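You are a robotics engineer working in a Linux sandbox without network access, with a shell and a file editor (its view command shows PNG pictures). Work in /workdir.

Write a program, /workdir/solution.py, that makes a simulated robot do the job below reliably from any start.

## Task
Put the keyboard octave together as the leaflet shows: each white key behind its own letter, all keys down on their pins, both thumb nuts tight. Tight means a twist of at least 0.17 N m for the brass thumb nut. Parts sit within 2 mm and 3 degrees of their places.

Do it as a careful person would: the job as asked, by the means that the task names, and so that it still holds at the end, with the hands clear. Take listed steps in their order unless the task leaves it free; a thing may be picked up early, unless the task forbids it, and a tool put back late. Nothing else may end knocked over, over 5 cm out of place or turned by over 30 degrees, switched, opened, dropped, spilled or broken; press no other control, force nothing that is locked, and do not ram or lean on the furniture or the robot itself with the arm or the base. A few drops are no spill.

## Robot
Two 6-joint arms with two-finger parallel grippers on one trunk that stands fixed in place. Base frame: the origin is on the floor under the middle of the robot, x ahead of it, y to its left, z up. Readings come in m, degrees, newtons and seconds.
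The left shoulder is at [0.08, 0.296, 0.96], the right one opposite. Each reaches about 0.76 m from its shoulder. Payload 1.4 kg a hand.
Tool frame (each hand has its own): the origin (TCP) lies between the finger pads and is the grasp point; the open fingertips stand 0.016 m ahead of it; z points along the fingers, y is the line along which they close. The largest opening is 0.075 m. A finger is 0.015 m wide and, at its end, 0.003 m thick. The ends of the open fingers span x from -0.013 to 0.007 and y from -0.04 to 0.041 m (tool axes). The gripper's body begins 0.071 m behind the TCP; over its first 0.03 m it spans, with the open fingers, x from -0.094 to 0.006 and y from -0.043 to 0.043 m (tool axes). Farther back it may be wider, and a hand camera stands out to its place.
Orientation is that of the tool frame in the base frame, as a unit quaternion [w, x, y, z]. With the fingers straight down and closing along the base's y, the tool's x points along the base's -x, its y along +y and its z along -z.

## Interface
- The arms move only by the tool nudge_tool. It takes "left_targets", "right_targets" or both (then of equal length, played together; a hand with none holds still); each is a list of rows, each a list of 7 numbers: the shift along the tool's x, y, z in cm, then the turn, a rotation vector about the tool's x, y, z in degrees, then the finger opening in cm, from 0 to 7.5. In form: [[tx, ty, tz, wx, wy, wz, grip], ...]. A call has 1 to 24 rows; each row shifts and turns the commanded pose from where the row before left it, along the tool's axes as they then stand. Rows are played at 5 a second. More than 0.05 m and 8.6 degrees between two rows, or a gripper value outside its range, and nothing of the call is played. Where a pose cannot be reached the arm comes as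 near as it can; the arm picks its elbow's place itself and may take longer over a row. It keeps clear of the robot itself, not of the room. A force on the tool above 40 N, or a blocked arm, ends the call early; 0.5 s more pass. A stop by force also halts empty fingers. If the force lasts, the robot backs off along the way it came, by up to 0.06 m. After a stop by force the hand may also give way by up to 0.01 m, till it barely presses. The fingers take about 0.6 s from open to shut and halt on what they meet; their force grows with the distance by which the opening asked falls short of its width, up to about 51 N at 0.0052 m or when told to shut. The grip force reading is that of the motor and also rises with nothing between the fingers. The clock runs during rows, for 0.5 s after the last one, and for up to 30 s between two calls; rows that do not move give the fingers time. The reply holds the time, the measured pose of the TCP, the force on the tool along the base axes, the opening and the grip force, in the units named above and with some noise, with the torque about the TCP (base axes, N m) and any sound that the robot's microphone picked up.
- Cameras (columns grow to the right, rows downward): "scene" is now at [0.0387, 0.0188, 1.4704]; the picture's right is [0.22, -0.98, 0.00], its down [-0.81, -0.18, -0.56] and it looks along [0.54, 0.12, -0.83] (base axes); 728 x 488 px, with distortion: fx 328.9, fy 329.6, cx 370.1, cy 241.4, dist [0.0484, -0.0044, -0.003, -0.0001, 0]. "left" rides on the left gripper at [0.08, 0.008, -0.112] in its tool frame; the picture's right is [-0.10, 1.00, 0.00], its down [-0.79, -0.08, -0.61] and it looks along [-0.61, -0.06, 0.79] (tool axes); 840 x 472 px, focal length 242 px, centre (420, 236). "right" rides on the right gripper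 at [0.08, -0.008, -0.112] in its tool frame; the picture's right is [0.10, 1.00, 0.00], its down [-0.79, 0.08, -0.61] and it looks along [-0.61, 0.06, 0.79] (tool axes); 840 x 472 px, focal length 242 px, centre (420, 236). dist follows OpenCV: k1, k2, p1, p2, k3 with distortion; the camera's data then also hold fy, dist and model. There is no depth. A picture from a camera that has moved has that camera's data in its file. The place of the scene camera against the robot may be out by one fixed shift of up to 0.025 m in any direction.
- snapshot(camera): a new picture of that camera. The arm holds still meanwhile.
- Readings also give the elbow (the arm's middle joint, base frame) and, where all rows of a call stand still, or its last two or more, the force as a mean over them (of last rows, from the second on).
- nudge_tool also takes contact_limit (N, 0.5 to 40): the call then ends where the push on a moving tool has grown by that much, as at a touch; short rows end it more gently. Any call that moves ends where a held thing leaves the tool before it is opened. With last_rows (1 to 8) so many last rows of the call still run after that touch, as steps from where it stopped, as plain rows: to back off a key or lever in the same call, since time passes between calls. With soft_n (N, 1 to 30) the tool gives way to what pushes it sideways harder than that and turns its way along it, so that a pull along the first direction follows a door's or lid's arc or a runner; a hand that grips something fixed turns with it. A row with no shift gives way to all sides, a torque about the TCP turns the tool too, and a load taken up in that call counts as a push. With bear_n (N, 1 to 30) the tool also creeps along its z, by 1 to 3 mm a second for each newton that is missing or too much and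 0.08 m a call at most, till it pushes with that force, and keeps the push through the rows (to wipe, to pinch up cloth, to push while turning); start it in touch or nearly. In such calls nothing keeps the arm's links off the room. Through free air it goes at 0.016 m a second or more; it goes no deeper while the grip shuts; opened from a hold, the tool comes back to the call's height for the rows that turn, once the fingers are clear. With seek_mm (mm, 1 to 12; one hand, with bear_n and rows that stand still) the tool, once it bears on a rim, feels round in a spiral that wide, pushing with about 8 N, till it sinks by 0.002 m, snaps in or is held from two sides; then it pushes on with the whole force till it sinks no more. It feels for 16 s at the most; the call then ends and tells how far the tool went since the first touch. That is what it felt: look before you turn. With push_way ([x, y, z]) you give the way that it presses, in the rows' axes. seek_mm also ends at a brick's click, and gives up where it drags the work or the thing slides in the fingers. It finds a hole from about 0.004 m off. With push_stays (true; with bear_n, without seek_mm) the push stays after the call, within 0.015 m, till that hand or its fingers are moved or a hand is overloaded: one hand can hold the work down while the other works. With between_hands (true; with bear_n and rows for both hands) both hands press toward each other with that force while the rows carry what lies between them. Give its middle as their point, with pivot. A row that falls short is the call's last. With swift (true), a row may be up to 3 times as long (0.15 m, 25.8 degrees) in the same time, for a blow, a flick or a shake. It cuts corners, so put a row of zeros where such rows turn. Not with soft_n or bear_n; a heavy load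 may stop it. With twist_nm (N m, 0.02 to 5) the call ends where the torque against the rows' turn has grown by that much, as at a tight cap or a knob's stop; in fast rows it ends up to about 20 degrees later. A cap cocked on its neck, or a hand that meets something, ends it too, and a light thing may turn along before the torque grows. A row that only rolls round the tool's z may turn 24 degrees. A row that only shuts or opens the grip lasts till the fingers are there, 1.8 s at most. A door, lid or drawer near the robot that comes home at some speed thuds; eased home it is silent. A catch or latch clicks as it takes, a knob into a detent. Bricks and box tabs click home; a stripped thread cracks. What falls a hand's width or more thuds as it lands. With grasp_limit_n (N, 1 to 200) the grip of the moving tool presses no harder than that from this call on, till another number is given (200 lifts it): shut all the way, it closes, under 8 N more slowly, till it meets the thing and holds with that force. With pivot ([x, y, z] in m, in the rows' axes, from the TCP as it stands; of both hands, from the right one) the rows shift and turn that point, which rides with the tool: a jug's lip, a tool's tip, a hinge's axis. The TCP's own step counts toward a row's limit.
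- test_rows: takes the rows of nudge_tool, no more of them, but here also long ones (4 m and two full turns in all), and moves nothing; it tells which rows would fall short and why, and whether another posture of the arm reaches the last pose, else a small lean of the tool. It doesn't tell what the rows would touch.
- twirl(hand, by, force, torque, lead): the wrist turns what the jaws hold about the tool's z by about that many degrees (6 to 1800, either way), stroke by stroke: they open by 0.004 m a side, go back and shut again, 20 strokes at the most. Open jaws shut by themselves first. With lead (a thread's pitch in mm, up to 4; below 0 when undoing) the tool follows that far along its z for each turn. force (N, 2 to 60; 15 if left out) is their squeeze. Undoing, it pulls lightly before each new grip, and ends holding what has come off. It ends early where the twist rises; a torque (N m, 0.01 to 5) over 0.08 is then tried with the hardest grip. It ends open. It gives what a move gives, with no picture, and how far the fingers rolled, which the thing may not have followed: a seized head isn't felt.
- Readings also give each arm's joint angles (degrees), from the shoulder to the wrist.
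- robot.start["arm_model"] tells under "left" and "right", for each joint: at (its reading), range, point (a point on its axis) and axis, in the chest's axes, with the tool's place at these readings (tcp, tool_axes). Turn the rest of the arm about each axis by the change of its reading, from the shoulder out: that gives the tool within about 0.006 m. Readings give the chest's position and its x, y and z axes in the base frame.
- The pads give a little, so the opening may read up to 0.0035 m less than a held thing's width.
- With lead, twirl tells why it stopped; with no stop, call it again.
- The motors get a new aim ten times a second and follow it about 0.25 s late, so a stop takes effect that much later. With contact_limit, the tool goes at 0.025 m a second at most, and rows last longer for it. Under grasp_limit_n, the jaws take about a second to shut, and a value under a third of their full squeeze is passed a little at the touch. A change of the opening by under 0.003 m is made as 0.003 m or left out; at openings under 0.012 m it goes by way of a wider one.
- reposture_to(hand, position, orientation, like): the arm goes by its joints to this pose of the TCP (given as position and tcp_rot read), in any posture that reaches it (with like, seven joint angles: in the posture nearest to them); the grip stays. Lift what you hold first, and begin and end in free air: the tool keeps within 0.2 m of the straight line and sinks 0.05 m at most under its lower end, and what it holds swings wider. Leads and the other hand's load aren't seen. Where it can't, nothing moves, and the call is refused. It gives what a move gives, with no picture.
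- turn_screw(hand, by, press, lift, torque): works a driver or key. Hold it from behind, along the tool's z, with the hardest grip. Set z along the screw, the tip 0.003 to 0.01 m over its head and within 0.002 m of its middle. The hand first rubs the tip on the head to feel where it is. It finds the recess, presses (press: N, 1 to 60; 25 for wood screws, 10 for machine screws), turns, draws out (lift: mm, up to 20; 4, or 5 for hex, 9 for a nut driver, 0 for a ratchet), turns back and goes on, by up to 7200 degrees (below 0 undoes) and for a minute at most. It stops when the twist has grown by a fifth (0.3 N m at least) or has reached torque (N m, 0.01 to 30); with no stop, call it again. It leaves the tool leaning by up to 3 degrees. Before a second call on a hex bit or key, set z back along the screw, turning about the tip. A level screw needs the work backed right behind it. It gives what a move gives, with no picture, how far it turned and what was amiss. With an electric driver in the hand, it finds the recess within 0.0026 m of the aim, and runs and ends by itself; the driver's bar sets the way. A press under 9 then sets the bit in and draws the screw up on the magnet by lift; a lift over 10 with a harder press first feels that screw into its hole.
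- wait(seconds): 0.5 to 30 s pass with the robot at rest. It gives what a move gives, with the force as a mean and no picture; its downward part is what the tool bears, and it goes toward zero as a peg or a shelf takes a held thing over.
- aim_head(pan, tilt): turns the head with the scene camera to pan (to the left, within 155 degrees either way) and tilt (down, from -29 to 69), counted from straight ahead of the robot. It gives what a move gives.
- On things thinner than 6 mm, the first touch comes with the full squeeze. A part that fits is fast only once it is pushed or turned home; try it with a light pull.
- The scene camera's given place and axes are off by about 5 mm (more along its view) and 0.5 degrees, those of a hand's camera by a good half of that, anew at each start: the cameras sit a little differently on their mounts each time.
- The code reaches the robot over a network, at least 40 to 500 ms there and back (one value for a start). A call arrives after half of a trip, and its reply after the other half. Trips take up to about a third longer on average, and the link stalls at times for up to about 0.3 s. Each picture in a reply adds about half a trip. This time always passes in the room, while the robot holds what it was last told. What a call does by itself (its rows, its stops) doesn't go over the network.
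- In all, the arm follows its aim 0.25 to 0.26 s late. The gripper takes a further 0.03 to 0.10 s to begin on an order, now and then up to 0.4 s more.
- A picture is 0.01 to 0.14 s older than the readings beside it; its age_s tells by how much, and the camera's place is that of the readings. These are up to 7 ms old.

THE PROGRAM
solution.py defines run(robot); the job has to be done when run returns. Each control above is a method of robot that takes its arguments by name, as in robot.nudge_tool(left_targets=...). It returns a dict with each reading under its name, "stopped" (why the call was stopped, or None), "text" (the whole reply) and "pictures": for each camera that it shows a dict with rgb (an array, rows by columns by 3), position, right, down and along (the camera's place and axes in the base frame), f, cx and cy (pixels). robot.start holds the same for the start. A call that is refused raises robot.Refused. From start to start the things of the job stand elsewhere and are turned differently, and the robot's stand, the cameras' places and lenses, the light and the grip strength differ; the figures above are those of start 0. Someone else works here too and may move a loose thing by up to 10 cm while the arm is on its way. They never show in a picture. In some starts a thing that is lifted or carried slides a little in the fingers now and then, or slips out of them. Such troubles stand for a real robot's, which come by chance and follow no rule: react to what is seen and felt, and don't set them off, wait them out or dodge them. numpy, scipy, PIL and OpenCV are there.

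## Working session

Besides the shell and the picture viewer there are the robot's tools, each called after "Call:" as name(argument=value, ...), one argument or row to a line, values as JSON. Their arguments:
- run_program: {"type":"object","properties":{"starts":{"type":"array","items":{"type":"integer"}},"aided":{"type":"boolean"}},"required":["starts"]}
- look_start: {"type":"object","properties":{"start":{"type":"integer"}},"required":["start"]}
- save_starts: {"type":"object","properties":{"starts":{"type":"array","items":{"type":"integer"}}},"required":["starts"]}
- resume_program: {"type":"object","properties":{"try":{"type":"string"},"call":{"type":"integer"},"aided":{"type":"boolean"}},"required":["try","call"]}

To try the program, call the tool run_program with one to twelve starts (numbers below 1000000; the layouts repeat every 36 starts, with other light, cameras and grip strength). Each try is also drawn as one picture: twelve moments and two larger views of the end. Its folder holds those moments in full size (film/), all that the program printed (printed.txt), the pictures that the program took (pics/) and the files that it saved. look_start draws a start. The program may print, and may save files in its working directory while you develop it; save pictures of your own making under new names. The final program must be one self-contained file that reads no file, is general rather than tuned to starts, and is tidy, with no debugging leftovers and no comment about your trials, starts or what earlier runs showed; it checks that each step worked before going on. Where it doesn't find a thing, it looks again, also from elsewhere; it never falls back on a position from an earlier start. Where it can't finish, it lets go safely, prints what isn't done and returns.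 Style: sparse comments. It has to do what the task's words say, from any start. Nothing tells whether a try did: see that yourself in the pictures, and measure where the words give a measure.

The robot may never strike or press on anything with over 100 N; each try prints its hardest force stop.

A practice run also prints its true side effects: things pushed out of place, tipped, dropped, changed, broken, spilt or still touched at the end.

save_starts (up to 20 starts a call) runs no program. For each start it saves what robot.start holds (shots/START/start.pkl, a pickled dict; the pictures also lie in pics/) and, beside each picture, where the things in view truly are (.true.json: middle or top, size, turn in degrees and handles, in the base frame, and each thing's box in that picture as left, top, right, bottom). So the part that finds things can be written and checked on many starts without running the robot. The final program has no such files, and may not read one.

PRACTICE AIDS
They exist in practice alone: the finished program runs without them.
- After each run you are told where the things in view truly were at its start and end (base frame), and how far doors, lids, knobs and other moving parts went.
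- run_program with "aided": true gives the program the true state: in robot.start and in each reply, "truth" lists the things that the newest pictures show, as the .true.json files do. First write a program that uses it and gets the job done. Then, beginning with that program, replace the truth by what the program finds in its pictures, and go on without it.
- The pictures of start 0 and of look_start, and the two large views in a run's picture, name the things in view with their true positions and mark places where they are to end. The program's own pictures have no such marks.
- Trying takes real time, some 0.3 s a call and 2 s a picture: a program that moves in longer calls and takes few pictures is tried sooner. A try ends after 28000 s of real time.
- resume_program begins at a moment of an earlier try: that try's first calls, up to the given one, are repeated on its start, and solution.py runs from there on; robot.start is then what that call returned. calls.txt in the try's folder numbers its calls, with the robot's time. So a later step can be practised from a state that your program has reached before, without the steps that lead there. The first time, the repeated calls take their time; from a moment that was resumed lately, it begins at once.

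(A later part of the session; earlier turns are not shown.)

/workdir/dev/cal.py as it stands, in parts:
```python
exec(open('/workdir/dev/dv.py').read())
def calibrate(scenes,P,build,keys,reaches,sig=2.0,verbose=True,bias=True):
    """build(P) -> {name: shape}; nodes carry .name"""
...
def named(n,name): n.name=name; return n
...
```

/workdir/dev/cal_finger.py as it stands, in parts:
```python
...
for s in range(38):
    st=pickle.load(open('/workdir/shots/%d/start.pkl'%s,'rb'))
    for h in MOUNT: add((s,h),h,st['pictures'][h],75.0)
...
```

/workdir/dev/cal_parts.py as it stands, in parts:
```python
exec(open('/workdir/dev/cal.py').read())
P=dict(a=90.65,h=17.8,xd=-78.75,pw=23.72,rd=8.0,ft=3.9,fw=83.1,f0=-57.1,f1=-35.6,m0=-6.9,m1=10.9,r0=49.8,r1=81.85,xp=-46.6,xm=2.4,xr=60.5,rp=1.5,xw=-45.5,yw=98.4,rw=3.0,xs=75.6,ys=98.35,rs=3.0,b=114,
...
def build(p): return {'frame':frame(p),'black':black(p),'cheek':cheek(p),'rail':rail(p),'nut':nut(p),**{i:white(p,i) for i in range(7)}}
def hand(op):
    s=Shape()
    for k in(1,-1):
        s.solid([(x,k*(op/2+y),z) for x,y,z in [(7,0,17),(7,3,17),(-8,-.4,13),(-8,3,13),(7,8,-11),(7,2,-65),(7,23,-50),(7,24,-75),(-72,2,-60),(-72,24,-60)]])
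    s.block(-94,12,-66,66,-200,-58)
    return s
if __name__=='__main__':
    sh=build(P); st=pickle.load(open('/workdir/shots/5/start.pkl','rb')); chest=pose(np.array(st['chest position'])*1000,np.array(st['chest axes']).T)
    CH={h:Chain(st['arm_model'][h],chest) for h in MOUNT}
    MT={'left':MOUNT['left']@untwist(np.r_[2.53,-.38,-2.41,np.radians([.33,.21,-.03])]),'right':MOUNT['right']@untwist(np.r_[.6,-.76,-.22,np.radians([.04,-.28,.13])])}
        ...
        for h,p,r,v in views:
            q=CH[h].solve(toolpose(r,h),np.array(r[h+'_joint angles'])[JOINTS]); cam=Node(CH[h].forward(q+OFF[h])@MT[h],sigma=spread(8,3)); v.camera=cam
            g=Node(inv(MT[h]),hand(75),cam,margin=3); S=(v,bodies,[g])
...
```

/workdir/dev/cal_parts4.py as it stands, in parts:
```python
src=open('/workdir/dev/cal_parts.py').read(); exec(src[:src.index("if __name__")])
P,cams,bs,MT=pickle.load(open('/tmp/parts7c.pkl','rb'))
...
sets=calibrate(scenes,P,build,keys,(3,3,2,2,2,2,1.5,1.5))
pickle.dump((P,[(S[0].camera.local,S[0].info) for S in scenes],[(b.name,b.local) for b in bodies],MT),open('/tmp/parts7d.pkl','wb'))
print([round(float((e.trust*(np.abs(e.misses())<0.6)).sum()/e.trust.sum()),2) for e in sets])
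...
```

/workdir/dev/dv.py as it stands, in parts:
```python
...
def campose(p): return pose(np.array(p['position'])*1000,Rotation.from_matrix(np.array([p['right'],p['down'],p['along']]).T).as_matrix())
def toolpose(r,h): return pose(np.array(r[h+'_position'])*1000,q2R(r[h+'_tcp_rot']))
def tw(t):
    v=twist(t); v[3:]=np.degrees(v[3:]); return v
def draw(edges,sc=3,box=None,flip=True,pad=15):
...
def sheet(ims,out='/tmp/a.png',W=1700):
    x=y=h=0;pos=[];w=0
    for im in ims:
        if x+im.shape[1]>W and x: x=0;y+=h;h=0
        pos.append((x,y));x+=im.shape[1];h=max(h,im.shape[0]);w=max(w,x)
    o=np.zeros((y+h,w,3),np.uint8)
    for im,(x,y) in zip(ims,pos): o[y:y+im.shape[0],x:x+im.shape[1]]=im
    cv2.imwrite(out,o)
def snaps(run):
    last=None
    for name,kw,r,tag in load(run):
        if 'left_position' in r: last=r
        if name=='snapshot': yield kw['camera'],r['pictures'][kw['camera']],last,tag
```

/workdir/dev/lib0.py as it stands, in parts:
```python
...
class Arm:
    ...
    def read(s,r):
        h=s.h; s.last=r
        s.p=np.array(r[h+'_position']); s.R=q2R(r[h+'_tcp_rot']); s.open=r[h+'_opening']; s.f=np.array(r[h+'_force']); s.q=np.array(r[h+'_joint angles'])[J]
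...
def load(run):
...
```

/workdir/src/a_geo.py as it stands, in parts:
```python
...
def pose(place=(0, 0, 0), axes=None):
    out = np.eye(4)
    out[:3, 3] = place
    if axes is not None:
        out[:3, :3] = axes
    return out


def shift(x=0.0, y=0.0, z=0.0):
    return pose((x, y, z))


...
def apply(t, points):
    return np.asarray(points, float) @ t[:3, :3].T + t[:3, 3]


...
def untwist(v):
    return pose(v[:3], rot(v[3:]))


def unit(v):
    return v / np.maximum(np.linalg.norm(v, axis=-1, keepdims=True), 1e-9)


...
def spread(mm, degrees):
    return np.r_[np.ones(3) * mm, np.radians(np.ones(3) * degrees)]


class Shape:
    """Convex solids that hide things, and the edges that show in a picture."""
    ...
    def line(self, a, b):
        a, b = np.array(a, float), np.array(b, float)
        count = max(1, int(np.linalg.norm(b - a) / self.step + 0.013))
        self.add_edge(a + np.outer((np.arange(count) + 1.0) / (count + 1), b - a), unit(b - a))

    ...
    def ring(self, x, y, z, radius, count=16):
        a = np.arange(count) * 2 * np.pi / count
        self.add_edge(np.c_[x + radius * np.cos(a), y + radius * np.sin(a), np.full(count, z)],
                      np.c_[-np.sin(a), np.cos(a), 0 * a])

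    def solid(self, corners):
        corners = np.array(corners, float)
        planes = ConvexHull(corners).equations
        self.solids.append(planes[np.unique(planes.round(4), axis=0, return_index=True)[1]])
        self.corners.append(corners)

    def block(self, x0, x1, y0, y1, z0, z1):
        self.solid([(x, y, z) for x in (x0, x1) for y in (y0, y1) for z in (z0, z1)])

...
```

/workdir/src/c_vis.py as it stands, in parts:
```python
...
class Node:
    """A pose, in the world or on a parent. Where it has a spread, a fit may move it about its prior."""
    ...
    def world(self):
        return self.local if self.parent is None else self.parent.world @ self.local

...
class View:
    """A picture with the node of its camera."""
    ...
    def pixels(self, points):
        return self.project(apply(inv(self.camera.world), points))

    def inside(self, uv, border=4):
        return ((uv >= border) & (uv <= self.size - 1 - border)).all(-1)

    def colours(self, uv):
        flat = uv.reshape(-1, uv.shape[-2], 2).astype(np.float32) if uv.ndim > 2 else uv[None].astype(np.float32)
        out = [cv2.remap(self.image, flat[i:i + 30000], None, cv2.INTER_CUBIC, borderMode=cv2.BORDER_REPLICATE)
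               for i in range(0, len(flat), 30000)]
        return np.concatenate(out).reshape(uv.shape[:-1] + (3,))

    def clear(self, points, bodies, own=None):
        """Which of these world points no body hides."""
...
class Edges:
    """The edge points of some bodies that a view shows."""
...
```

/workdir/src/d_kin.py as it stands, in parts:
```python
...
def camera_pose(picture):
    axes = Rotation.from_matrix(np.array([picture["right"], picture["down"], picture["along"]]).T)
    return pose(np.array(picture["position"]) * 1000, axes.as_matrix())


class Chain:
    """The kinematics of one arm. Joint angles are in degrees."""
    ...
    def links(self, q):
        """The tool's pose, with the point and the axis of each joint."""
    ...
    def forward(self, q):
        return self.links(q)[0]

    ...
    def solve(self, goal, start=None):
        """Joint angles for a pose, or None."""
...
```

```bash
cd /workdir; cat > dev/cal_parts5.py <<'E'
src=open('/workdir/dev/cal_parts.py').read(); exec(src[:src.index("if __name__")])
P,cams,bs,MT=pickle.load(open('/tmp/parts7d.pkl','rb'))
for i in range(7):
    t=P['wt'] if i<3 else P['wt2']; P['tl%d'%i]=t; P['tr%d'%i]=-t
P['tl1']=7.3; P['tr1']=-7.3; P['o1']=0
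PIN=[82.6-14.16*(i+.5) if i<5 else 11.8-13.486*(i-4.5) for i in range(12)]
for i in range(12): P['y%d'%i]=PIN[i]
P.update(xr=60.3,xm=2.2,xp=-46.5,pw2=23.6)
def white(p,i):
    s=Shape(); tl,tr=p['tl%d'%i],p['tr%d'%i]; o=p['o%d'%i]; l,r=o+p['wh'],o-p['wh']; z=p['wz']; f=p['wf']
    s.block(p['ws']-1,p['wr'],tr,tl,0,z); s.block(f,p['ws'],r,l,0,z)
    for zz in (0,z):
        s.line((p['wr'],tr,zz),(p['wr'],tl,zz)); s.line((f,l,zz),(f,r,zz))
        for t,y in ((tl,l),(tr,r)):
            s.line((p['wr'],t,zz),(p['ws'],t,zz)); s.line((f,y,zz),(p['ws'],y,zz))
            if abs(y-t)>1.5: s.line((p['ws'],t,zz),(p['ws'],y,zz))
    for t,y in ((tl,l),(tr,r)):
        s.line((p['wr'],t,0),(p['wr'],t,z)); s.line((f,y,0),(f,y,z))
        if abs(y-t)>1.5: s.line((p['ws'],y,0),(p['ws'],y,z))
    s.line((p['wtan'],tr,z),(p['wtan'],tl,z)); s.ring(0,0,z,p['whole'],8); s.ring(p['wdx'],o,z,p['wdr'],20)
    return s
frame0=frame
def frame(p):
    s=frame0(p); z=p['h']+p['ft']
    for i in range(7): s.rod(p['xp'],(3-i)*p['pw2'],z+1,z+7,p['rp'])
    for i in range(12): s.rod(p['xr'],p['y%d'%i],z+1,z+20,p['rp'])
    for i in BL: s.rod(p['xm'],p['y%d'%i],z+1,z+7,p['rp'])
    return s
sh=build(P); flat=np.r_[3,3,0.01,1e-4,1e-4,0.03]
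bodies=[named(Node(T@shift(0,-1.2 if n==1 else 0),sh[n],sigma=flat),n) for n,T in bs]; scenes=[]
for T,(h,p,r) in cams:
    cam=Node(T,sigma=spread(10,3)); scenes.append((View(pic(p),cam),bodies,[Node(inv(MT[h]),hand(75),cam,margin=3)]))
keys=[k for k in P if k not in('b','wt','wt2','wlip','wlz')]
sets=calibrate(scenes,P,build,keys,(3,3,2,2,2,1.5,1.5))
pickle.dump((P,[(S[0].camera.local,c[1]) for S,c in zip(scenes,cams)],[(b.name,b.local) for b in bodies],MT),open('/workdir/dev/parts7e.pkl','wb'))
print(np.array([P['y%d'%i] for i in range(12)])-PIN)
F=bodies[-1]; ims=[]
for S in scenes:
    v=S[0]; eye=apply(inv(F.world),v.camera.world[:3,3])
    for c in ([60,75,38],[60,-75,38],[75,-98,55],[-45,98,30],[-45,-98,30]):
        w=apply(F.world,[c]); uv=v.pixels(w)[0]; d=np.linalg.norm(eye-c)
        if v.inside(uv,30) and apply(inv(v.camera.world),w)[0,2]>0 and v.clear(w,S[2])[0]: ims.append((d*apply(inv(v.camera.world),w)[0,2]/d,S,uv))
ims.sort(key=lambda x:x[0]); out=[]
for d,S,uv in ims[:10]:
    e=Edges(*S); out.append(draw(e,5,(int(uv[0])-30,int(uv[1])-30,int(uv[0])+30,int(uv[1])+30)))
sheet(out,W=1500)
E
time OMP_NUM_THREADS=1 python3 dev/cal_parts5.py
```

```text
reach 3 good 0.798 bias -0.20
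reach 3 good 0.831 bias -0.20
reach 2 good 0.845 bias -0.18
reach 2 good 0.845 bias -0.18
reach 2 good 0.846 bias -0.18
reach 1.5 good 0.855 bias -0.16
reach 1.5 good 0.854 bias -0.16
a=90.16(0.04), h=20.91(0.04), xd=-78.51(0.05), pw=23.60(0.02), rd=7.51(0.03), ft=4.02(0.03), fw=82.09(0.03), f0=-57.26(0.04), f1=-35.70(0.04), m0=-6.94(0.04), m1=10.52(0.04), r0=49.52(0.04), r1=80.91(0.05), xp=-45.93(0.05), xm=2.28(0.06), xr=59.52(0.04), rp=1.17(0.02), xw=-45.40(0.06), yw=97.72(0.06), rw=3.00(0.04), xs=75.24(0.05), ys=97.75(0.04), rs=2.99(0.02), wr=21.95(0.07), wf=-128.79(0.08), ws=-82.46(0.08), wh=11.27(0.02), wz=16.03(0.03), wtan=-6.08(0.08), whole=2.12(0.05), wdx=-110.43(0.08), wdr=7.86(0.02), br=21.51(0.19), bf=-81.36(0.20), bw=6.23(0.02), bz=15.92(0.04), bZ=27.73(0.05), bs=-8.10(0.21), bF=-80.31(0.23), bW=5.20(0.02), bhole=2.80(0.16), cr=15.14(0.12), cf=-135.55(0.11), cw=13.38(0.01), cz=21.40(0.05), ch=-120.59(0.11), chole=3.39(0.05), chole2=3.53(0.03), rl=111.13(0.08), rwid=8.88(0.02), rz=11.96(0.06), rh=97.80(0.10), rhole=3.67(0.06), nr=11.86(0.04), nz=13.97(0.13), nh=3.07(0.07), o0=-5.11(0.16), o1=0.16(0.23), o2=5.45(0.27), o3=-4.49(0.20), o4=-1.28(0.28), o5=1.55(0.26), o6=4.88(0.22), z0=4.01(0.05), tl0=6.10(0.15), tr0=-6.63(0.15), tl1=7.71(0.21), tr1=-7.38(0.21), tl2=6.92(0.25), tr2=-5.83(0.25), tl3=6.71(0.18), tr3=-6.00(0.18), tl4=6.25(0.27), tr4=-5.81(0.27), tl5=6.06(0.25), tr5=-6.00(0.25), tl6=6.38(0.20), tr6=-6.35(0.20), y0=75.75(0.08), y1=62.04(0.08), y2=47.22(0.09), y3=32.36(0.08), y4=18.61(0.09), y5=4.77(0.10), y6=-8.93(0.09), y7=-22.29(0.09), y8=-35.63(0.08), y9=-49.03(0.08), y10=-62.35(0.07), y11=-76.09(0.08), pw2=23.67(0.03)
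[ 0.23  0.68  0.02 -0.68 -0.27 -0.29 -0.5  -0.38 -0.23 -0.15  0.02 -0.23]
real	0m46.922s
user	0m46.255s
sys	0m0.656s
```

View /tmp/a.png

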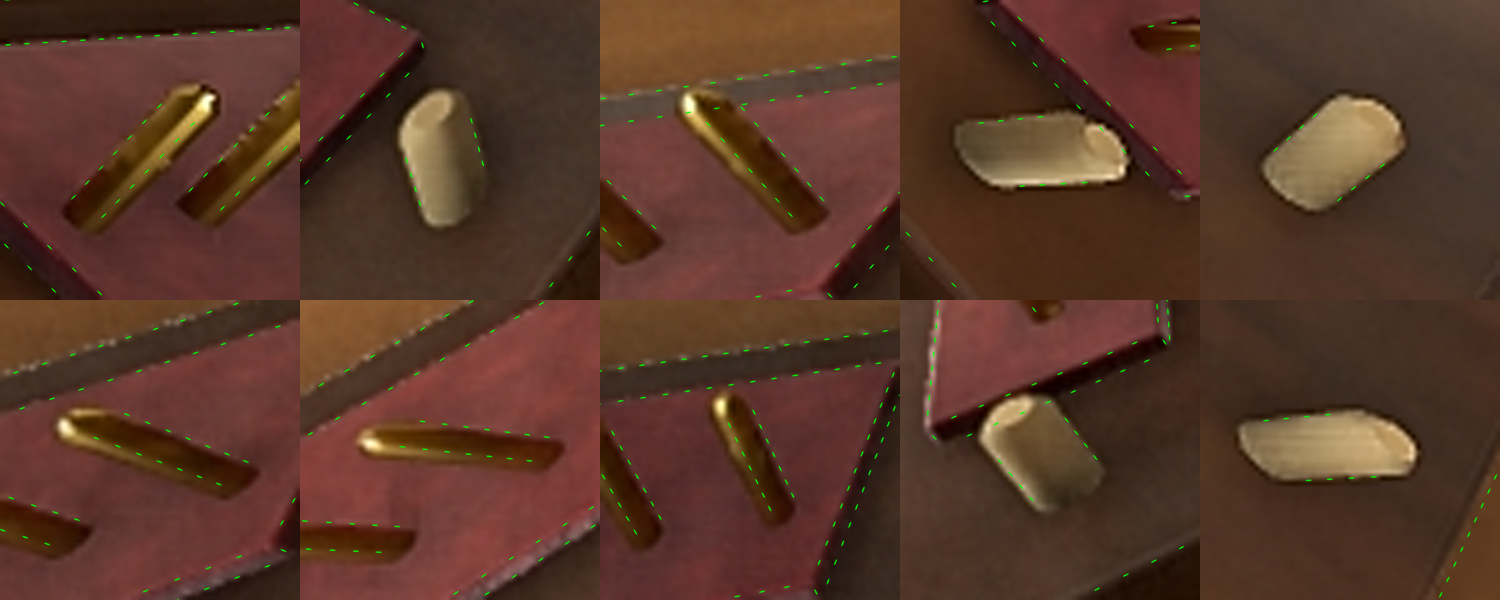

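```bash
cd /workdir; cat > dev/cal_pins.py <<'E'
src=open('/workdir/dev/cal_parts.py').read(); exec(src[:src.index("if __name__")])
P,cams,bs,MT=pickle.load(open('/workdir/dev/parts7e.pkl','rb'))
F=bs[-1][1]
PIN=[75.74,62.07,47.2,32.33,18.66,4.94,-8.73,-22.07,-35.4,-48.73,-62.07,-75.74]
groups={'rear':[(60,y) for y in PIN],'mid':[(2.3,PIN[i]) for i in BL],'front':[(-46,(3-i)*23.6) for i in range(7)],'dowel':[(-45.4,97.8),(-45.4,-97.8)],'stud':[(75.2,97.8),(75.2,-97.8)]}
out=[]
for g,pins in groups.items():
    rows=[]; acc=0; n=0; acc2=0
    for T,(h,p,r) in cams:
        v=View(pic(p),Node(T)); eye=apply(inv(F),T[:3,3]); scr=[Node(inv(MT[h]),hand(75),v.camera,margin=3)]
        for x,y in pins:
            w=apply(F,[[x,y,30],[x,y,55]]); loc=apply(inv(T),w)
            d=eye-[x,y,30]; el=np.degrees(np.arctan2(d[2],np.hypot(*d[:2])))
            if not(20<loc[0,2]<170 and v.inside(v.pixels(w),20).all() and v.clear(w,scr).all() and el<55): continue
            a=unit(np.array([-d[1],d[0],0])); s=np.arange(-6,6.01,0.1); z=np.arange(72,19,-0.1)
            pts=np.array([x,y,0])+s[None,:,None]*a+z[:,None,None]*UP
            c=v.colours(v.pixels(apply(F,pts))); acc=acc+c; n+=1
            ch=(c[...,1]-c[...,2])/(c.sum(2)+20); prof=ch[(z>26)&(z<29.5)].mean(0); base=np.median(np.r_[prof[20:30],prof[-30:-20]]); m=np.clip((prof-base)/(prof[45:75].max()-base)*2,0,1)[25:-25]
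            rows.append((a[0],a[1],(m*s[25:-25]).sum()/m.sum(),m.sum()*0.1))
    rows=np.array(rows); sol=np.linalg.lstsq(rows[:,:2],rows[:,2],rcond=None)[0]
    for it in range(5):
        e=rows[:,2]-rows[:,:2]@sol; w=1/(1+(e/0.3)**2); sol=np.linalg.lstsq(rows[:,:2]*w[:,None],rows[:,2]*w,rcond=None)[0]
    print(g,n,'offset',sol,'width',np.median(rows[:,3]),'res',np.median(np.abs(e)))
    im=np.clip(255*(acc/n/255).clip(0,1)**0.7,0,255).astype(np.uint8)[:,:,::-1].copy()
    for zz in range(20,72,5): cv2.line(im,(0,int((72-zz)*10)),(8,int((72-zz)*10)),(255,255,255)); cv2.putText(im,str(zz),(10,int((72-zz)*10)+4),0,0.35,(255,255,255))
    out.append(cv2.resize(im,None,fx=1.5,fy=1.5))
sheet(out)
E
time OMP_NUM_THREADS=1 python3 dev/cal_pins.py
```

```text
rear 30 offset [-1.16  0.02] width 3.4022536277770996 res 0.06795969296787452
mid 10 offset [-0.64 -0.09] width 3.387183666229248 res 0.0946882656384852
front 24 offset [-0.42  0.19] width 3.37921679019928 res 0.06796407430785648
dowel 14 offset [ 0.19 -0.21] width 5.4211506843566895 res 0.08417165299363238
stud 5 offset [ 1.16 -1.86] width 2.7379956245422363 res 0.021546932459022727
real	0m5.937s
user	0m5.839s
sys	0m0.096s
```

View /tmp/a.png

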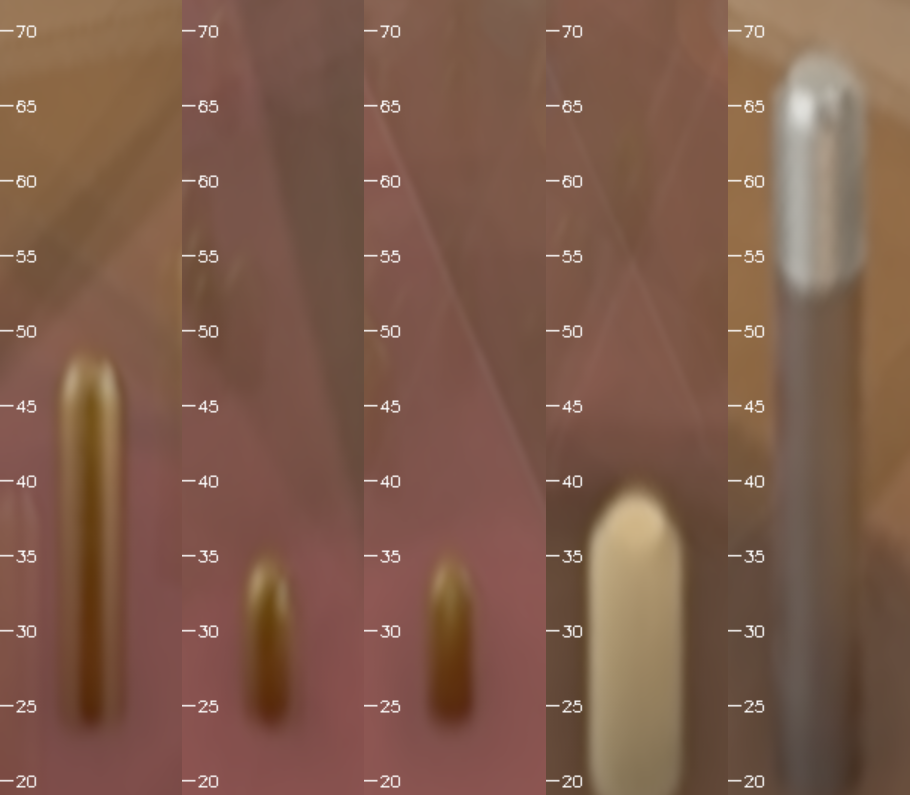

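```bash
cd /workdir; sed -i "s/\[(60,y) for y in PIN\]/[(58.85,y) for y in PIN]/; s/(2.3,PIN\[i\])/(1.66,PIN[i])/; s/(-46,(3-i)/(-46.4,(3-i)/; s/<170/<230/" dev/cal_pins.py; OMP_NUM_THREADS=1 python3 dev/cal_pins.py
cat > src/b_shapes.py <<'E'


# ---------------------------------------------------------------- the parts
# x runs to the back of the keyboard and y to its left. A part's origin lies under its rear hole.

LETTERS = "CDEFGAB"
PITCH = 23.6
BOARD, FELT = 20.9, 24.9
PIN_X, PIN_TOP, GUIDE_TOP = 58.85, 47.5, 34.0
STUD_X, STUD_Y, STUD_TOP = 75.2, 97.8, 66.0
DOWEL_X, DOWEL_TOP = -45.4, 38.0
WHITE_Y = [75.74, 47.2, 18.66, 4.94, -22.07, -48.73, -75.74]
BLACK_Y = [62.07, 32.33, -8.73, -35.4, -62.07]
TAILS = [12.73, 15.1, 12.73, 12.73, 12.06, 12.06, 12.73]
CHEEK_TOP = BOARD + 21.4
RAIL_TOP = CHEEK_TOP + 12.0


def head_y(i):
    return (3 - i) * PITCH - WHITE_Y[i]


def frame_shape():
    s = Shape()
    s.box(-90.2, 90.2, -114, 114, 4, BOARD)
    for x0, x1 in ((-57.25, -35.7), (-6.95, 10.5), (49.5, 80.9)):
        s.box(x0, x1, -82.1, 82.1, BOARD, FELT)
    for i in range(7):
        s.ring(-78.5, (3 - i) * PITCH, BOARD, 7.5, 20)
    for side in (1, -1):
        s.rod(DOWEL_X, side * STUD_Y, BOARD + 1, DOWEL_TOP - 3, 3.0, 8)
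        s.rod(STUD_X, side * STUD_Y, BOARD + 1, STUD_TOP - 1.5, 3.0, 8)
    return s


def white_shape(i):
    s, t, y = Shape(), TAILS[i] / 2, head_y(i)
    s.block(-83, 21.95, -t, t, 0, 16)
    s.block(-128.8, -82.45, y - 11.27, y + 11.27, 0, 16)
    outline = [(21.95, -t), (21.95, t), (-82.45, t), (-82.45, y + 11.27), (-128.8, y + 11.27), (-128.8, y - 11.27),
               (-82.45, y - 11.27), (-82.45, -t)]
    s.outline([(x, v) for x, v in outline if x != -82.45 or abs(y + np.sign(v) * (11.27 - t)) > 1], 0, 16)
    s.line((-6.1, -t, 16), (-6.1, t, 16))
    s.ring(0, 0, 16, 2.15, 8)
    s.ring(-110.45, y, 16, 7.86, 20)
    return s


def black_shape():
    s = Shape()
    s.box(-81.4, 21.6, -6.23, 6.23, 0, 15.95)
    s.block(-80.3, -8.1, -5.2, 5.2, 15.9, 27.75)
    top = [(-80.3, -5.2), (-8.1, -5.2), (-8.1, 5.2), (-80.3, 5.2)]
    s.outline(top, 0, 27.75, foot=False)
    for x, y in top:
        s.line((x, y, 16), (x, y, 27.75))
    return s


def cheek_shape():
    s = Shape()
    s.box(-135.55, 15.1, -13.38, 13.38, 0, CHEEK_TOP - BOARD)
    for x in (0, DOWEL_X - STUD_X):
        s.ring(x, 0, CHEEK_TOP - BOARD, 3.5, 12)
    return s


def rail_shape():
    """Its origin lies under its middle, and x runs along it."""
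    s = Shape()
    s.box(-111.1, 111.1, -8.88, 8.88, 0, 12)
    for x in (STUD_Y, -STUD_Y):
        s.ring(x, 0, 12, 3.67, 12)
    return s


def nut_shape():
    s = Shape()
    s.rod(0, 0, 0, 14, 11.7, 24)
    s.ring(0, 0, 14, 11.86, 28)
    s.ring(0, 0, 0, 11.86, 28)
    s.ring(0, 0, 14, 3.07, 8)
    return s


def finger_shape(side):
    """In the tool's axes, with the pad at y = 0."""
    s = Shape(2.0)
    at = lambda x, y, z: (x, side * y, z)
    s.line(at(6.2, 3.03, 15.2), at(6.3, 7.7, -11.45))
    s.line(at(6.3, 7.7, -11.45), at(6.61, 20.16, -41.94))
    s.line(at(-7.73, -0.38, 13.02), at(-45.0, 1.9, -29.15))
    s.line(at(5.08, 0.32, 17.15), at(-7.73, -0.38, 13.02))
    s.line(at(5.08, 1.92, 17.15), at(5.08, 0.12, 17.15))
    return s


def hand_shape(opening):
    s = Shape()
    for side in (1, -1):
        at = lambda x, y, z: (x, side * (opening / 2 + y), z)
        waist = [at(6.3, 1, -11.5), at(6.3, 7.7, -11.5), at(-29.5, 1, -11.5), at(-29.5, 7.7, -11.5)]
        s.solid(waist + [at(6, 0, 17), at(6, 2.7, 17), at(-7.7, -0.3, 13), at(-7.7, 3.2, 13)])
        s.solid(waist + [at(7, 2, -62), at(7, 23, -48), at(7, 24, -62), at(-74, 3, -62), at(-74, 24, -62)])
    s.block(-94, 12, -43 - opening / 4, 43 + opening / 4, -101, -57)
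    s.block(-80, -8, -34, 34, -200, -101)
    return s
E
cat > /tmp/s.py <<'E'
exec(open('/workdir/dev/dv.py').read())
for i in range(7): s=white_shape(i); print(i,head_y(i),len(s.points),s.lines.max())
def rectify(v,z,x0,x1,y0,y1,res):
    X,Y=np.meshgrid(np.arange(x1,x0,-res),np.arange(y1,y0,-res),indexing='ij')
    return v.colours(v.pixels(np.stack([X,Y,0*X+z],-1)))
ims=[]
for s in (0,1,4,9,13,21,27,30):
    st=pickle.load(open('shots/%d/start.pkl'%s,'rb')); p=st['pictures']['scene']; v=View(p,Node(camera_pose(p))); v.image=v.rgb.astype(np.float32)
    im=rectify(v,755,170,870,-560,600,2.0).clip(0,255).astype(np.uint8)[:,:,::-1].copy(); cv2.putText(im,str(s),(5,25),0,0.8,(0,255,255),2); ims.append(im)
sheet(ims,W=1760)
E
python3 /tmp/s.py
```

```text
rear 129 offset [0.08 0.16] width 3.5136659145355225 res 0.13008119033865265
mid 67 offset [0.08 0.27] width 3.5018603801727295 res 0.0594136778125549
front 99 offset [-0.05  0.18] width 3.4952495098114014 res 0.09704922648556175
dowel 30 offset [ 0.2  -0.15] width 5.087517738342285 res 0.10701464935048814
stud 25 offset [ 1.78 -0.59] width 3.161503553390503 res 0.4944831836578607
0 -4.9399999999999835 341 20
1 0.0 352 26
2 4.940000000000001 341 20
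3 -4.94 341 20
4 -1.5300000000000011 348 26
5 1.529999999999994 348 26
6 4.9399999999999835 341 20
```

View /tmp/a.png

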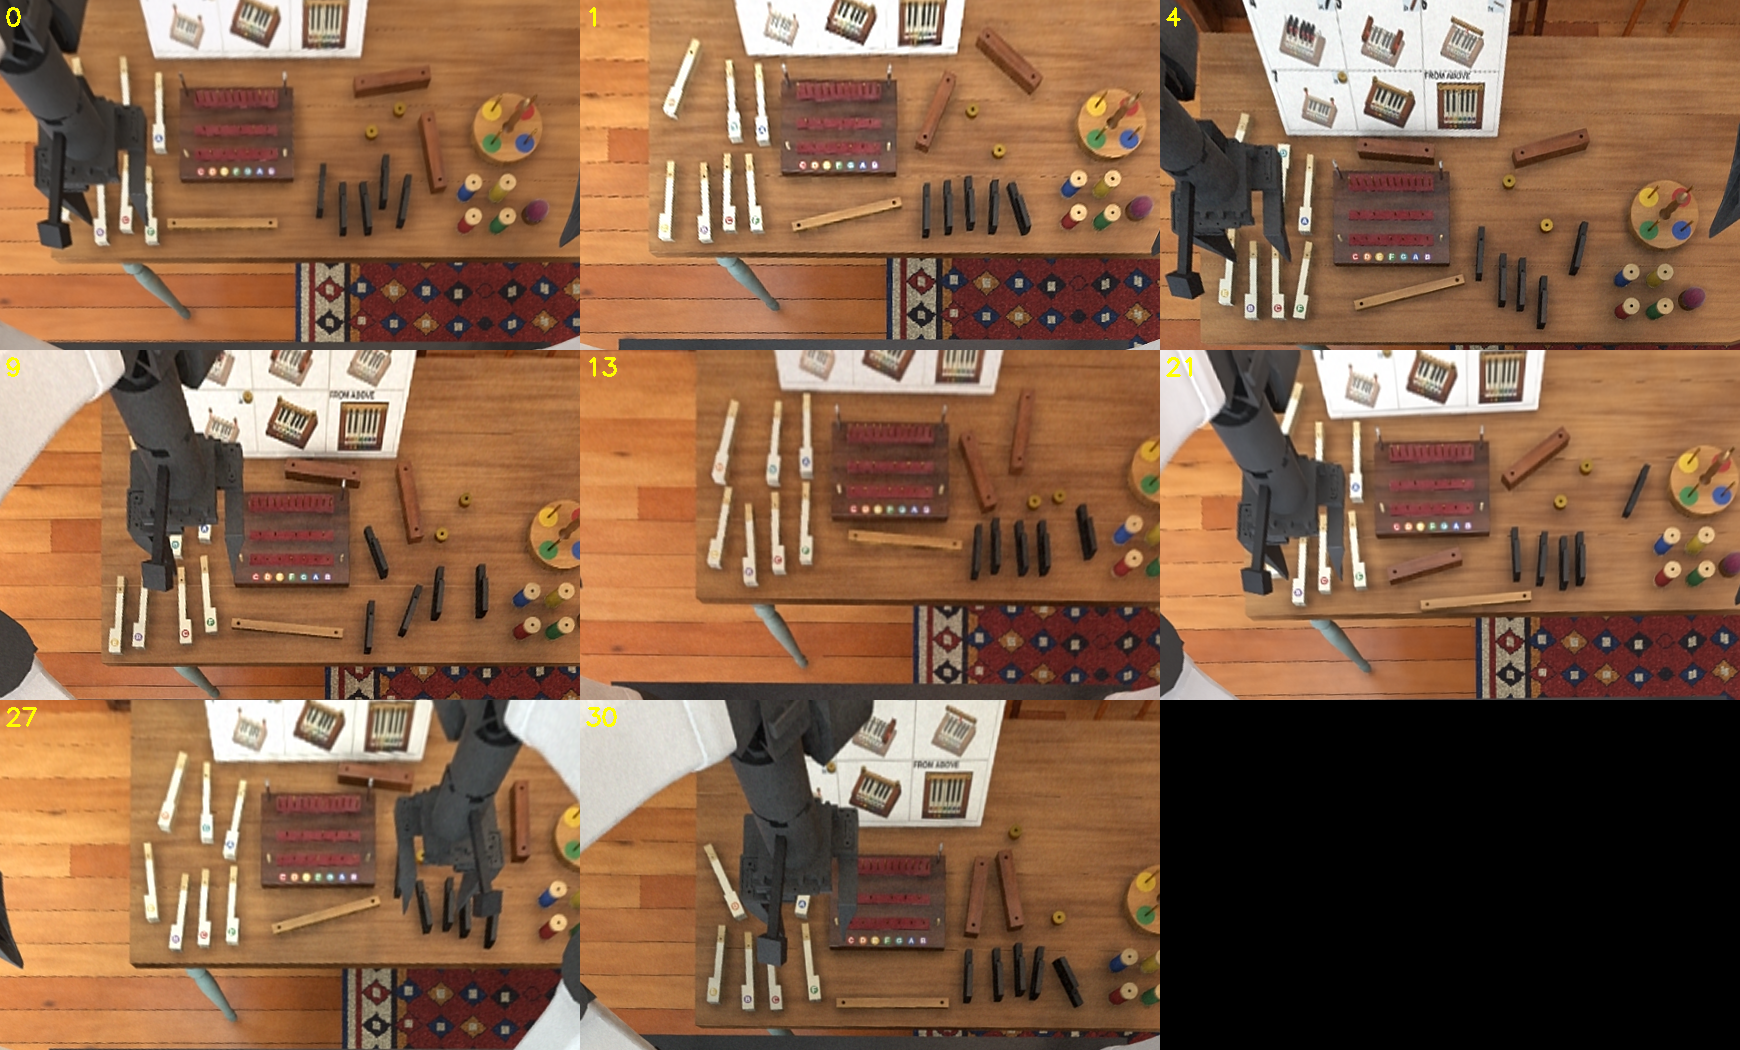

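```bash
cd /workdir; cat > dev/armfit.py <<'E'
exec(open('/workdir/dev/cal.py').read())
P,cams,bs,MT=pickle.load(open('/workdir/dev/parts7e.pkl','rb'))
st=pickle.load(open('/workdir/shots/5/start.pkl','rb')); chest=pose(np.array(st['chest position'])*1000,np.array(st['chest axes']).T)
log=load(7)
for hh in MT:
    c=Chain(st['arm_model'][hh],chest); play={}; qp=None; pl=np.zeros(6)
    for name,kw,r,tag in log:
        if hh+'_position' in r:
            q=c.solve(toolpose(r,hh),np.array(r[hh+'_joint angles'])[JOINTS])
            if qp is not None: pl=np.clip(pl+(q-qp)/0.5,-1,1)
            qp=q; play[r['t']]=pl.copy()
    D=[]
    for T,(h,p,r) in cams:
        if h==hh:
            q=c.solve(toolpose(r,h),np.array(r[h+'_joint angles'])[JOINTS]); D.append((q,T@inv(MT[h]),play[r['t']]))
    def grav(q):
        t,pts,ax=c.links(q); com=[(pts[1]+pts[2])/2,(pts[2]+pts[3])/2,pts[4],apply(t,[-30,0,-110])]; m=[1.2,1.0,0.5,0.9]; first=[1,2,3,5]
        return np.array([sum(mm*9.81e-3*np.cross(cm-pts[j],[0,0,-1])@ax[j] for mm,cm,f in zip(m,com,first) if j<=f) for j in range(6)])
    def model(x,q,pl):
        t=c.forward(q+x[:6]+x[6:12]*grav(q)+x[12:18]*pl+x[30:36]*(q-c.at)/50+x[36:42]*np.tanh(grav(q)/0.05))
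        return untwist(x[18:24]*[1,1,1,.01745,.01745,.01745])@t@untwist(x[24:30]*[1,1,1,.01745,.01745,.01745])
    from scipy.optimize import least_squares
    for name,sg in [('const',[3,0,0,0,0,0,0]),('+play',[3,0,.5,0,0,0,0]),('+grav',[3,1,.5,0,0,0,0]),('+grav+mount',[3,1,.5,0,1,0,0]),('+gsign',[3,1,.5,0,1,0,.5]),('+base',[3,1,.5,1,1,0,.5]),('+scale',[3,1,.5,0,1,1,.5])]:
        s=np.repeat(sg,6).astype(float); s[18:21]*=5; s[27:30]*=0.4
        def res(z): return np.r_[np.concatenate([tw(inv(model(z*s,q,pl))@T)/[.5,.5,.5,.15,.15,.15] for q,T,pl in D]),z]
        z=least_squares(res,np.zeros(42),loss='soft_l1',max_nfev=12).x; e=res(z)[:-42].reshape(-1,6)*[.5,.5,.5,.15,.15,.15]
        print(hh,name,'rms',e.std(0),'|',' '.join(str((z*s)[6*i:6*i+6]) for i in range(7) if sg[i]))
E
time OMP_NUM_THREADS=1 python3 dev/armfit.py
```

```text
left const rms [4.28 3.95 4.8  0.22 0.28 0.26] | [-1.23 -3.43  4.39 -5.47 -2.58  0.64]
left +play rms [4.25 3.96 4.18 0.24 0.29 0.21] | [-1.21 -3.4   4.42 -5.48 -2.56  0.63] [ 0.01  0.29  0.04 -0.02 -0.12  0.14]
left +grav rms [4.16 3.67 1.72 0.32 0.39 0.22] | [-1.16 -5.93  4.89 -5.46 -2.59  0.65] [-0.    0.27 -0.03  0.85  0.58  0.34] [ 0.01  0.04 -0.01 -0.07 -0.06  0.15]
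left +grav+mount rms [3.99 3.96 1.76 0.23 0.29 0.21] | [-0.98 -4.46  4.12 -6.27 -2.64  0.72] [-0.    0.18  0.16  0.37  0.38  0.38] [-0.    0.08  0.03 -0.08 -0.12  0.16] [ 0.86  1.84 -4.74 -0.12 -0.18 -0.12]
left +gsign rms [4.06 4.03 1.74 0.22 0.27 0.19] | [-0.94 -4.2   4.12 -6.52 -2.62  0.72] [-0.    0.17  0.17  0.8   0.3   0.06] [-0.01  0.07  0.01 -0.08 -0.11  0.13] [ 0.72  1.91 -5.88 -0.11 -0.17 -0.12] [-0.   -0.07  0.07 -0.11  0.02  0.37]
left +base rms [1.85 1.44 1.02 0.18 0.16 0.16] | [ 1.15 -0.01  1.   -6.32 -3.    1.25] [0.   0.04 0.06 0.96 0.38 0.05] [-0.08 -0.02 -0.02  0.02 -0.07  0.13] [-6.19 12.24  7.01  0.55 -0.1   1.72] [-0.4   0.47  0.24 -0.    0.05 -0.07] [-0.   -0.    0.03 -0.13 -0.05  0.24]
left +scale rms [2.29 1.7  1.13 0.26 0.22 0.6 ] | [-0.52 -1.55  2.73 -6.51 -2.53  1.02] [ 0.   -0.39  0.5  -1.04 -0.12 -0.17] [-0.16 -0.02 -0.08 -0.03 -0.05  0.02] [-2.93  0.22 -0.44  0.01 -1.07 -0.06] [ 2.04  2.74 -1.11 -2.78 -3.73  0.66] [-0.   -0.04  0.06 -0.09 -0.52 -1.19]
right const rms [1.04 1.2  1.05 0.22 0.18 0.29] | [ 1.01  0.52 -0.86  0.82  2.8  -1.87]
right +play rms [0.91 0.94 0.91 0.2  0.2  0.2 ] | [ 1.05  0.54 -0.91  0.86  2.8  -1.87] [-0.17 -0.02  0.05  0.01 -0.11  0.15]
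right +grav rms [0.87 0.9  0.95 0.17 0.18 0.19] | [ 1.05  0.38  0.14  0.72  2.8  -1.89] [-0.    0.02 -0.22  0.71 -1.37 -0.04] [-0.16 -0.03  0.03  0.06 -0.13  0.16]
right +grav+mount rms [0.8  0.88 0.94 0.17 0.18 0.19] | [ 1.06  0.4  -0.    0.39  2.85 -1.85] [-0.    0.01 -0.12  0.51 -1.64 -0.04] [-0.16 -0.04  0.03  0.06 -0.12  0.15] [-0.39 -0.05 -1.1  -0.03  0.11 -0.02]
right +gsign rms [0.78 0.88 0.93 0.17 0.18 0.19] | [ 1.06  0.37 -0.02  0.36  2.86 -1.85] [-0.    0.01 -0.11  0.23 -0.66 -0.03] [-0.16 -0.04  0.04  0.06 -0.11  0.15] [-0.37 -0.05 -1.15 -0.04  0.12 -0.02] [-0.    0.01 -0.    0.1  -0.1  -0.17]
right +base rms [0.59 0.75 0.41 0.08 0.11 0.14] | [-0.54  0.73  0.07  0.08  2.28 -1.89] [-0.    0.03  0.03  0.19 -0.11 -0.05] [-0.13 -0.03  0.03  0.09 -0.05  0.16] [13.21 -2.   -0.87 -0.13 -1.12  1.45] [-0.08 -0.11 -0.27 -0.05  0.09 -0.02] [ 0.    0.02  0.    0.11  0.04 -0.29]
right +scale rms [0.71 0.81 0.78 0.15 0.16 0.2 ] | [ 0.97  0.32 -1.73  0.92  2.84 -1.8 ] [ 0.    0.01  0.2   0.58 -0.2  -0.04] [-0.14 -0.03  0.02  0.05 -0.1   0.12] [ 0.19 -0.01 -0.47 -0.04  0.19 -0.03] [-0.2   0.65  0.73  0.89  0.43  0.08] [-0.    0.01 -0.04  0.1   0.01 -0.19]
real	3m17.785s
user	3m17.683s
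sys	0m0.040s
```

```bash
cd /workdir; cat > dev/armfit.py <<'E'
exec(open('/workdir/dev/cal.py').read())
P,cams,bs,MT=pickle.load(open('/workdir/dev/parts7e.pkl','rb'))
st=pickle.load(open('/workdir/shots/5/start.pkl','rb')); chest=pose(np.array(st['chest position'])*1000,np.array(st['chest axes']).T)
for hh in MT:
    c=Chain(st['arm_model'][hh],chest); n=0
    for T,(h,p,r) in cams:
        if h==hh:
            R=toolpose(r,h); q=c.solve(R,np.array(r[h+'_joint angles'])[JOINTS]); t=T@inv(MT[h]); n+=1
            if n%(1 if h=='left' else 3)==0: print(h[0],R[:3,3].round(0),q.round(0),'dp',(t[:3,3]-R[:3,3]).round(1),'dq',(c.solve(t,q)-q).round(1), 'qread',(np.array(r[h+'_joint angles'])[JOINTS]-q).round(1)[[0,3]])
E
OMP_NUM_THREADS=1 python3 dev/armfit.py
```

```text
l [544. 318. 827.] [ -4.  55.  58.  64.  72. -70.] dp [2.8 1.8 4. ] dq [-1.1 -4.5  7.6 -7.3 -2.4  0.5] qread [0.  0.1]
l [557. 359. 832.] [-6. 48. 70. 42. 90. -5.] dp [0.8 2.3 7.2] dq [-1.2 -4.4  7.  -7.  -2.8  0.5] qread [0.1 0. ]
l [557. 287. 861.] [  1.  57.  46.  72.  76. -63.] dp [6.2 1.2 2.5] dq [-1.  -4.   7.2 -7.2 -2.5  0.7] qread [0. 0.]
l [519. 397. 852.] [-10.  58.  48.  73.  87. -41.] dp [ 6.3  3.  -0.1] dq [-1.2 -4.   7.1 -7.4 -2.7  0.6] qread [0.  0.1]
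l [505. 302. 841.] [ 1. 47. 69. 57. 96. 16.] dp [1.6 1.6 2.6] dq [-1.3 -4.8  7.7 -7.7 -2.7  1.2] qread [-0.  -0.1]
l [532. 419. 864.] [-13.  52.  56.  61.  97.  11.] dp [3.5 5.6 4. ] dq [-1.5 -4.5  7.4 -7.5 -2.7  0.4] qread [-0.   0.1]
l [547. 336. 831.] [-4. 61. 46. 67. 97. 23.] dp [8.3 0.9 0.6] dq [-1.  -3.8  6.9 -7.4 -2.8  0.9] qread [0.  0.2]
l [523. 349. 853.] [-8. 62. 40. 81. 96. 48.] dp [ 9.7  0.8 -0.8] dq [-0.8 -4.2  7.9 -8.1 -2.4  1.1] qread [ 0.  -0.1]
l [536. 331. 849.] [ -1.  71.  23.  86.  91. -23.] dp [12.7 -0.  -5.4] dq [-1.  -3.4  7.4 -7.8 -2.8  0.7] qread [-0.  -0.6]
l [554. 314. 833.] [ -3.  59.  49.  68.  74. -59.] dp [6.  0.2 2.6] dq [-0.9 -4.   7.2 -7.3 -2.7  0.4] qread [0.  0.1]
l [356. 329. 829.] [ -5.  28. 107.  50.  92.   2.] dp [ 2.3  0.5 -0.5] dq [-1.6 -3.8  4.7 -5.8 -2.6  0.3] qread [-0.  0.]
l [372. 331. 872.] [ -1.  31.  93.  66.  94. -20.] dp [ 0.7  0.9 -3.3] dq [-1.6 -4.2  5.6 -6.4 -2.6  0.5] qread [-0.  0.]
l [365. 425. 841.] [-23.  26. 104.  49.  98.  36.] dp [3.6 7.8 2.9] dq [-2.4 -3.4  3.9 -5.6 -3.  -0.6] qread [0.1 0. ]
l [361. 392. 864.] [-18.  20. 107.  51.  98.  41.] dp [2.5 7.  3.7] dq [-2.5 -3.7  3.9 -5.1 -2.8 -0.3] qread [-0. -0.]
l [366. 373. 852.] [-14.  24. 105.  51.  96.  26.] dp [2.3 5.6 1.7] dq [-2.2 -3.8  4.4 -5.6 -2.6 -0.4] qread [-0.   0.1]
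l [373. 400. 856.] [-18.  21. 108.  51.  76. -71.] dp [1.5 6.4 4.6] dq [-2.3 -3.6  3.7 -4.5 -2.6 -0.8] qread [0.1 0.1]
l [385. 436. 830.] [-18.  17. 121.  21. 106.  25.] dp [2.2 7.6 7.4] dq [-2.6 -3.6  3.8 -5.6 -3.5 -0.5] qread [-0. -0.]
l [390. 324. 856.] [  0.  17. 114.  40. 110.  48.] dp [ 0.2 -0.9  3.9] dq [-1.3 -4.3  4.7 -5.1 -2.8  0.8] qread [-0.  -0.1]
l [360. 338. 860.] [-10.  22. 107.  55.  95.  47.] dp [2.5 3.2 2.2] dq [-1.9 -4.   4.5 -5.5 -2.6 -0.2] qread [-0.  0.]
l [368. 365. 861.] [-12.  17. 111.  52.  75. -76.] dp [1.7 4.3 4.3] dq [-2.  -3.8  3.9 -4.5 -2.5 -0.4] qread [ 0.1 -0. ]
l [366. 310. 852.] [ -3.  17. 114.  49.  74. -73.] dp [1.6 0.8 3.9] dq [-1.5 -4.   4.2 -4.9 -2.4  0.4] qread [ 0.1 -0.1]
l [360. 427. 835.] [-26.  38.  90.  63.  89.  17.] dp [ 3.4  9.1 -1.3] dq [-2.3 -3.4  4.5 -6.4 -2.4 -0.4] qread [-0.   0.1]
l [291. 150. 868.] [ 29.  18. 110.  56.  91.  34.] dp [ -2.7 -10.7  -0.3] dq [ 0.4 -3.8  4.4 -5.4 -2.5  2.3] qread [-0.   0.1]
l [305. 164. 863.] [ 26.  19. 111.  54.  93.  31.] dp [-2.9 -9.2 -0.1] dq [ 0.2 -4.   4.7 -5.4 -2.4  2.1] qread [-0.  0.]
l [293. 199. 854.] [ 18.  10. 123.  52.  96.  77.] dp [-0.3 -6.5  2. ] dq [-0.4 -4.4  4.4 -4.8 -2.6  1.7] qread [-0.  0.]
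l [304. 178. 866.] [ 30.  14. 115.  50.  91. -19.] dp [-4.1 -8.2 -0.7] dq [ 0.3 -3.9  4.3 -5.  -2.2  2. ] qread [0.  0.1]
l [327.  96. 864.] [ 40.  14. 116.  35. 101.  22.] dp [ -6.2 -10.9   3.9] dq [ 0.8 -3.4  3.8 -4.5 -2.   2.8] qread [0. 0.]
l [312. 220. 833.] [  8.  21. 117.  51.  87.  56.] dp [ 2.9 -2.4  0.9] dq [-0.9 -4.   4.6 -5.7 -2.1  1. ] qread [-0.   0.1]
l [294. 149. 851.] [ 37.  15. 118.  57. 112. 102.] dp [ -3.9 -10.2  -0.7] dq [ 0.6 -3.5  4.  -4.6 -2.7  3. ] qread [-0.1 -0. ]
l [285. 136. 856.] [ 36.  15. 116.  57. 104.  88.] dp [ -4.7 -11.    0.3] dq [ 0.9 -3.6  4.  -4.6 -2.4  2.6] qread [0.  0.1]
l [294. 227. 840.] [ 16.  -3. 141.  26.  82. -25.] dp [-1.5 -5.7  6.3] dq [-0.4 -4.9  3.6 -3.3 -2.4  0.9] qread [0. 0.]
l [322. 181. 869.] [ 29.  12. 117.  54. 112.  83.] dp [-3.  -7.9  0.9] dq [ 0.1 -4.1  4.4 -4.5 -2.6  2.5] qread [-0.   0.1]
r [451.   2. 876.] [ 42.  50.  56.  67. 118.  78.] dp [ 0.7 -1.4  0.8] dq [ 0.9  1.3 -2.   1.6  3.  -1.6] qread [-0.   0.1]
r [480.  55. 860.] [41. 65. 32. 64. 99. 26.] dp [ 1.1 -2.  -1.8] dq [ 0.9  2.5 -4.5  2.8  3.2 -2.2] qread [0.  0.1]
r [458.  59. 891.] [ 43.  52.  50.  55. 101.  27.] dp [-0.4 -1.4 -1.9] dq [ 1.   1.4 -2.2  1.8  3.  -2. ] qread [-0. -0.]
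r [541. -54. 861.] [ 27.  54.  53.  50.  85. -15.] dp [1.1 1.4 0.6] dq [ 1.2  1.3 -2.6  1.9  3.  -2. ] qread [0. 0.]
r [ 536. -149.  872.] [17. 60. 38. 72. 92. 12.] dp [ 0.4 -2.   0.6] dq [ 0.8  1.9 -3.8  2.7  2.7 -1.8] qread [ 0. -0.]
r [505. -73. 859.] [ 29.  48.  63.  54. 108.  49.] dp [-0.1 -1.7 -0. ] dq [ 0.8  0.7 -1.   0.8  2.7 -1.9] qread [ 0.  -0.1]
r [ 383. -160.  872.] [16. 27. 97. 57. 88. 60.] dp [-0.3 -1.5 -0.7] dq [ 1.1  0.2 -0.6  0.4  2.6 -1.5] qread [0.  0.1]
r [ 328. -148.  870.] [ 33.   1. 131.  24. 104.  26.] dp [ 0.9 -2.6  0.9] dq [ 1.3  0.4 -0.4  0.5  2.9 -1.9] qread [0.  0.1]
r [ 380. -114.  871.] [24. 36. 83. 65. 87. 39.] dp [ 1.7 -1.9 -1.4] dq [ 1.1  0.7 -1.2  0.7  2.8 -1.7] qread [0.1 0. ]
r [ 373. -168.  866.] [ 22.  21. 105.  45.  90.   2.] dp [ 1.  -1.5  1. ] dq [ 1.3  0.4 -0.8  0.9  2.8 -1.7] qread [0.1 0. ]
r [ 492. -169.  882.] [ 15.  34.  83.  48.  73. -51.] dp [0.8 0.5 0.2] dq [ 1.2  0.5 -1.   1.1  2.7 -1.9] qread [0. 0.]
r [ 490. -224.  875.] [ 9. 39. 75. 58. 97. 38.] dp [-0.6 -0.   0.8] dq [ 1.1  0.6 -1.2  1.1  2.4 -2.2] qread [-0.  0.]
r [ 468. -230.  875.] [ 9. 34. 83. 54. 97. 33.] dp [-0.6  0.5  0.8] dq [ 1.2  0.5 -0.9  0.9  2.5 -1.7] qread [ 0. -0.]
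r [ 468. -200.  865.] [14. 30. 93. 41. 99. 30.] dp [-0.8  0.3  1.4] dq [ 1.3  0.3 -0.8  0.9  2.6 -1.5] qread [-0.  0.]
r [ 476. -161.  870.] [18. 41. 73. 57. 93. 21.] dp [ 1.3 -1.4 -0.1] dq [ 1.   0.6 -1.1  0.7  2.7 -1.9] qread [-0.   0.1]
```

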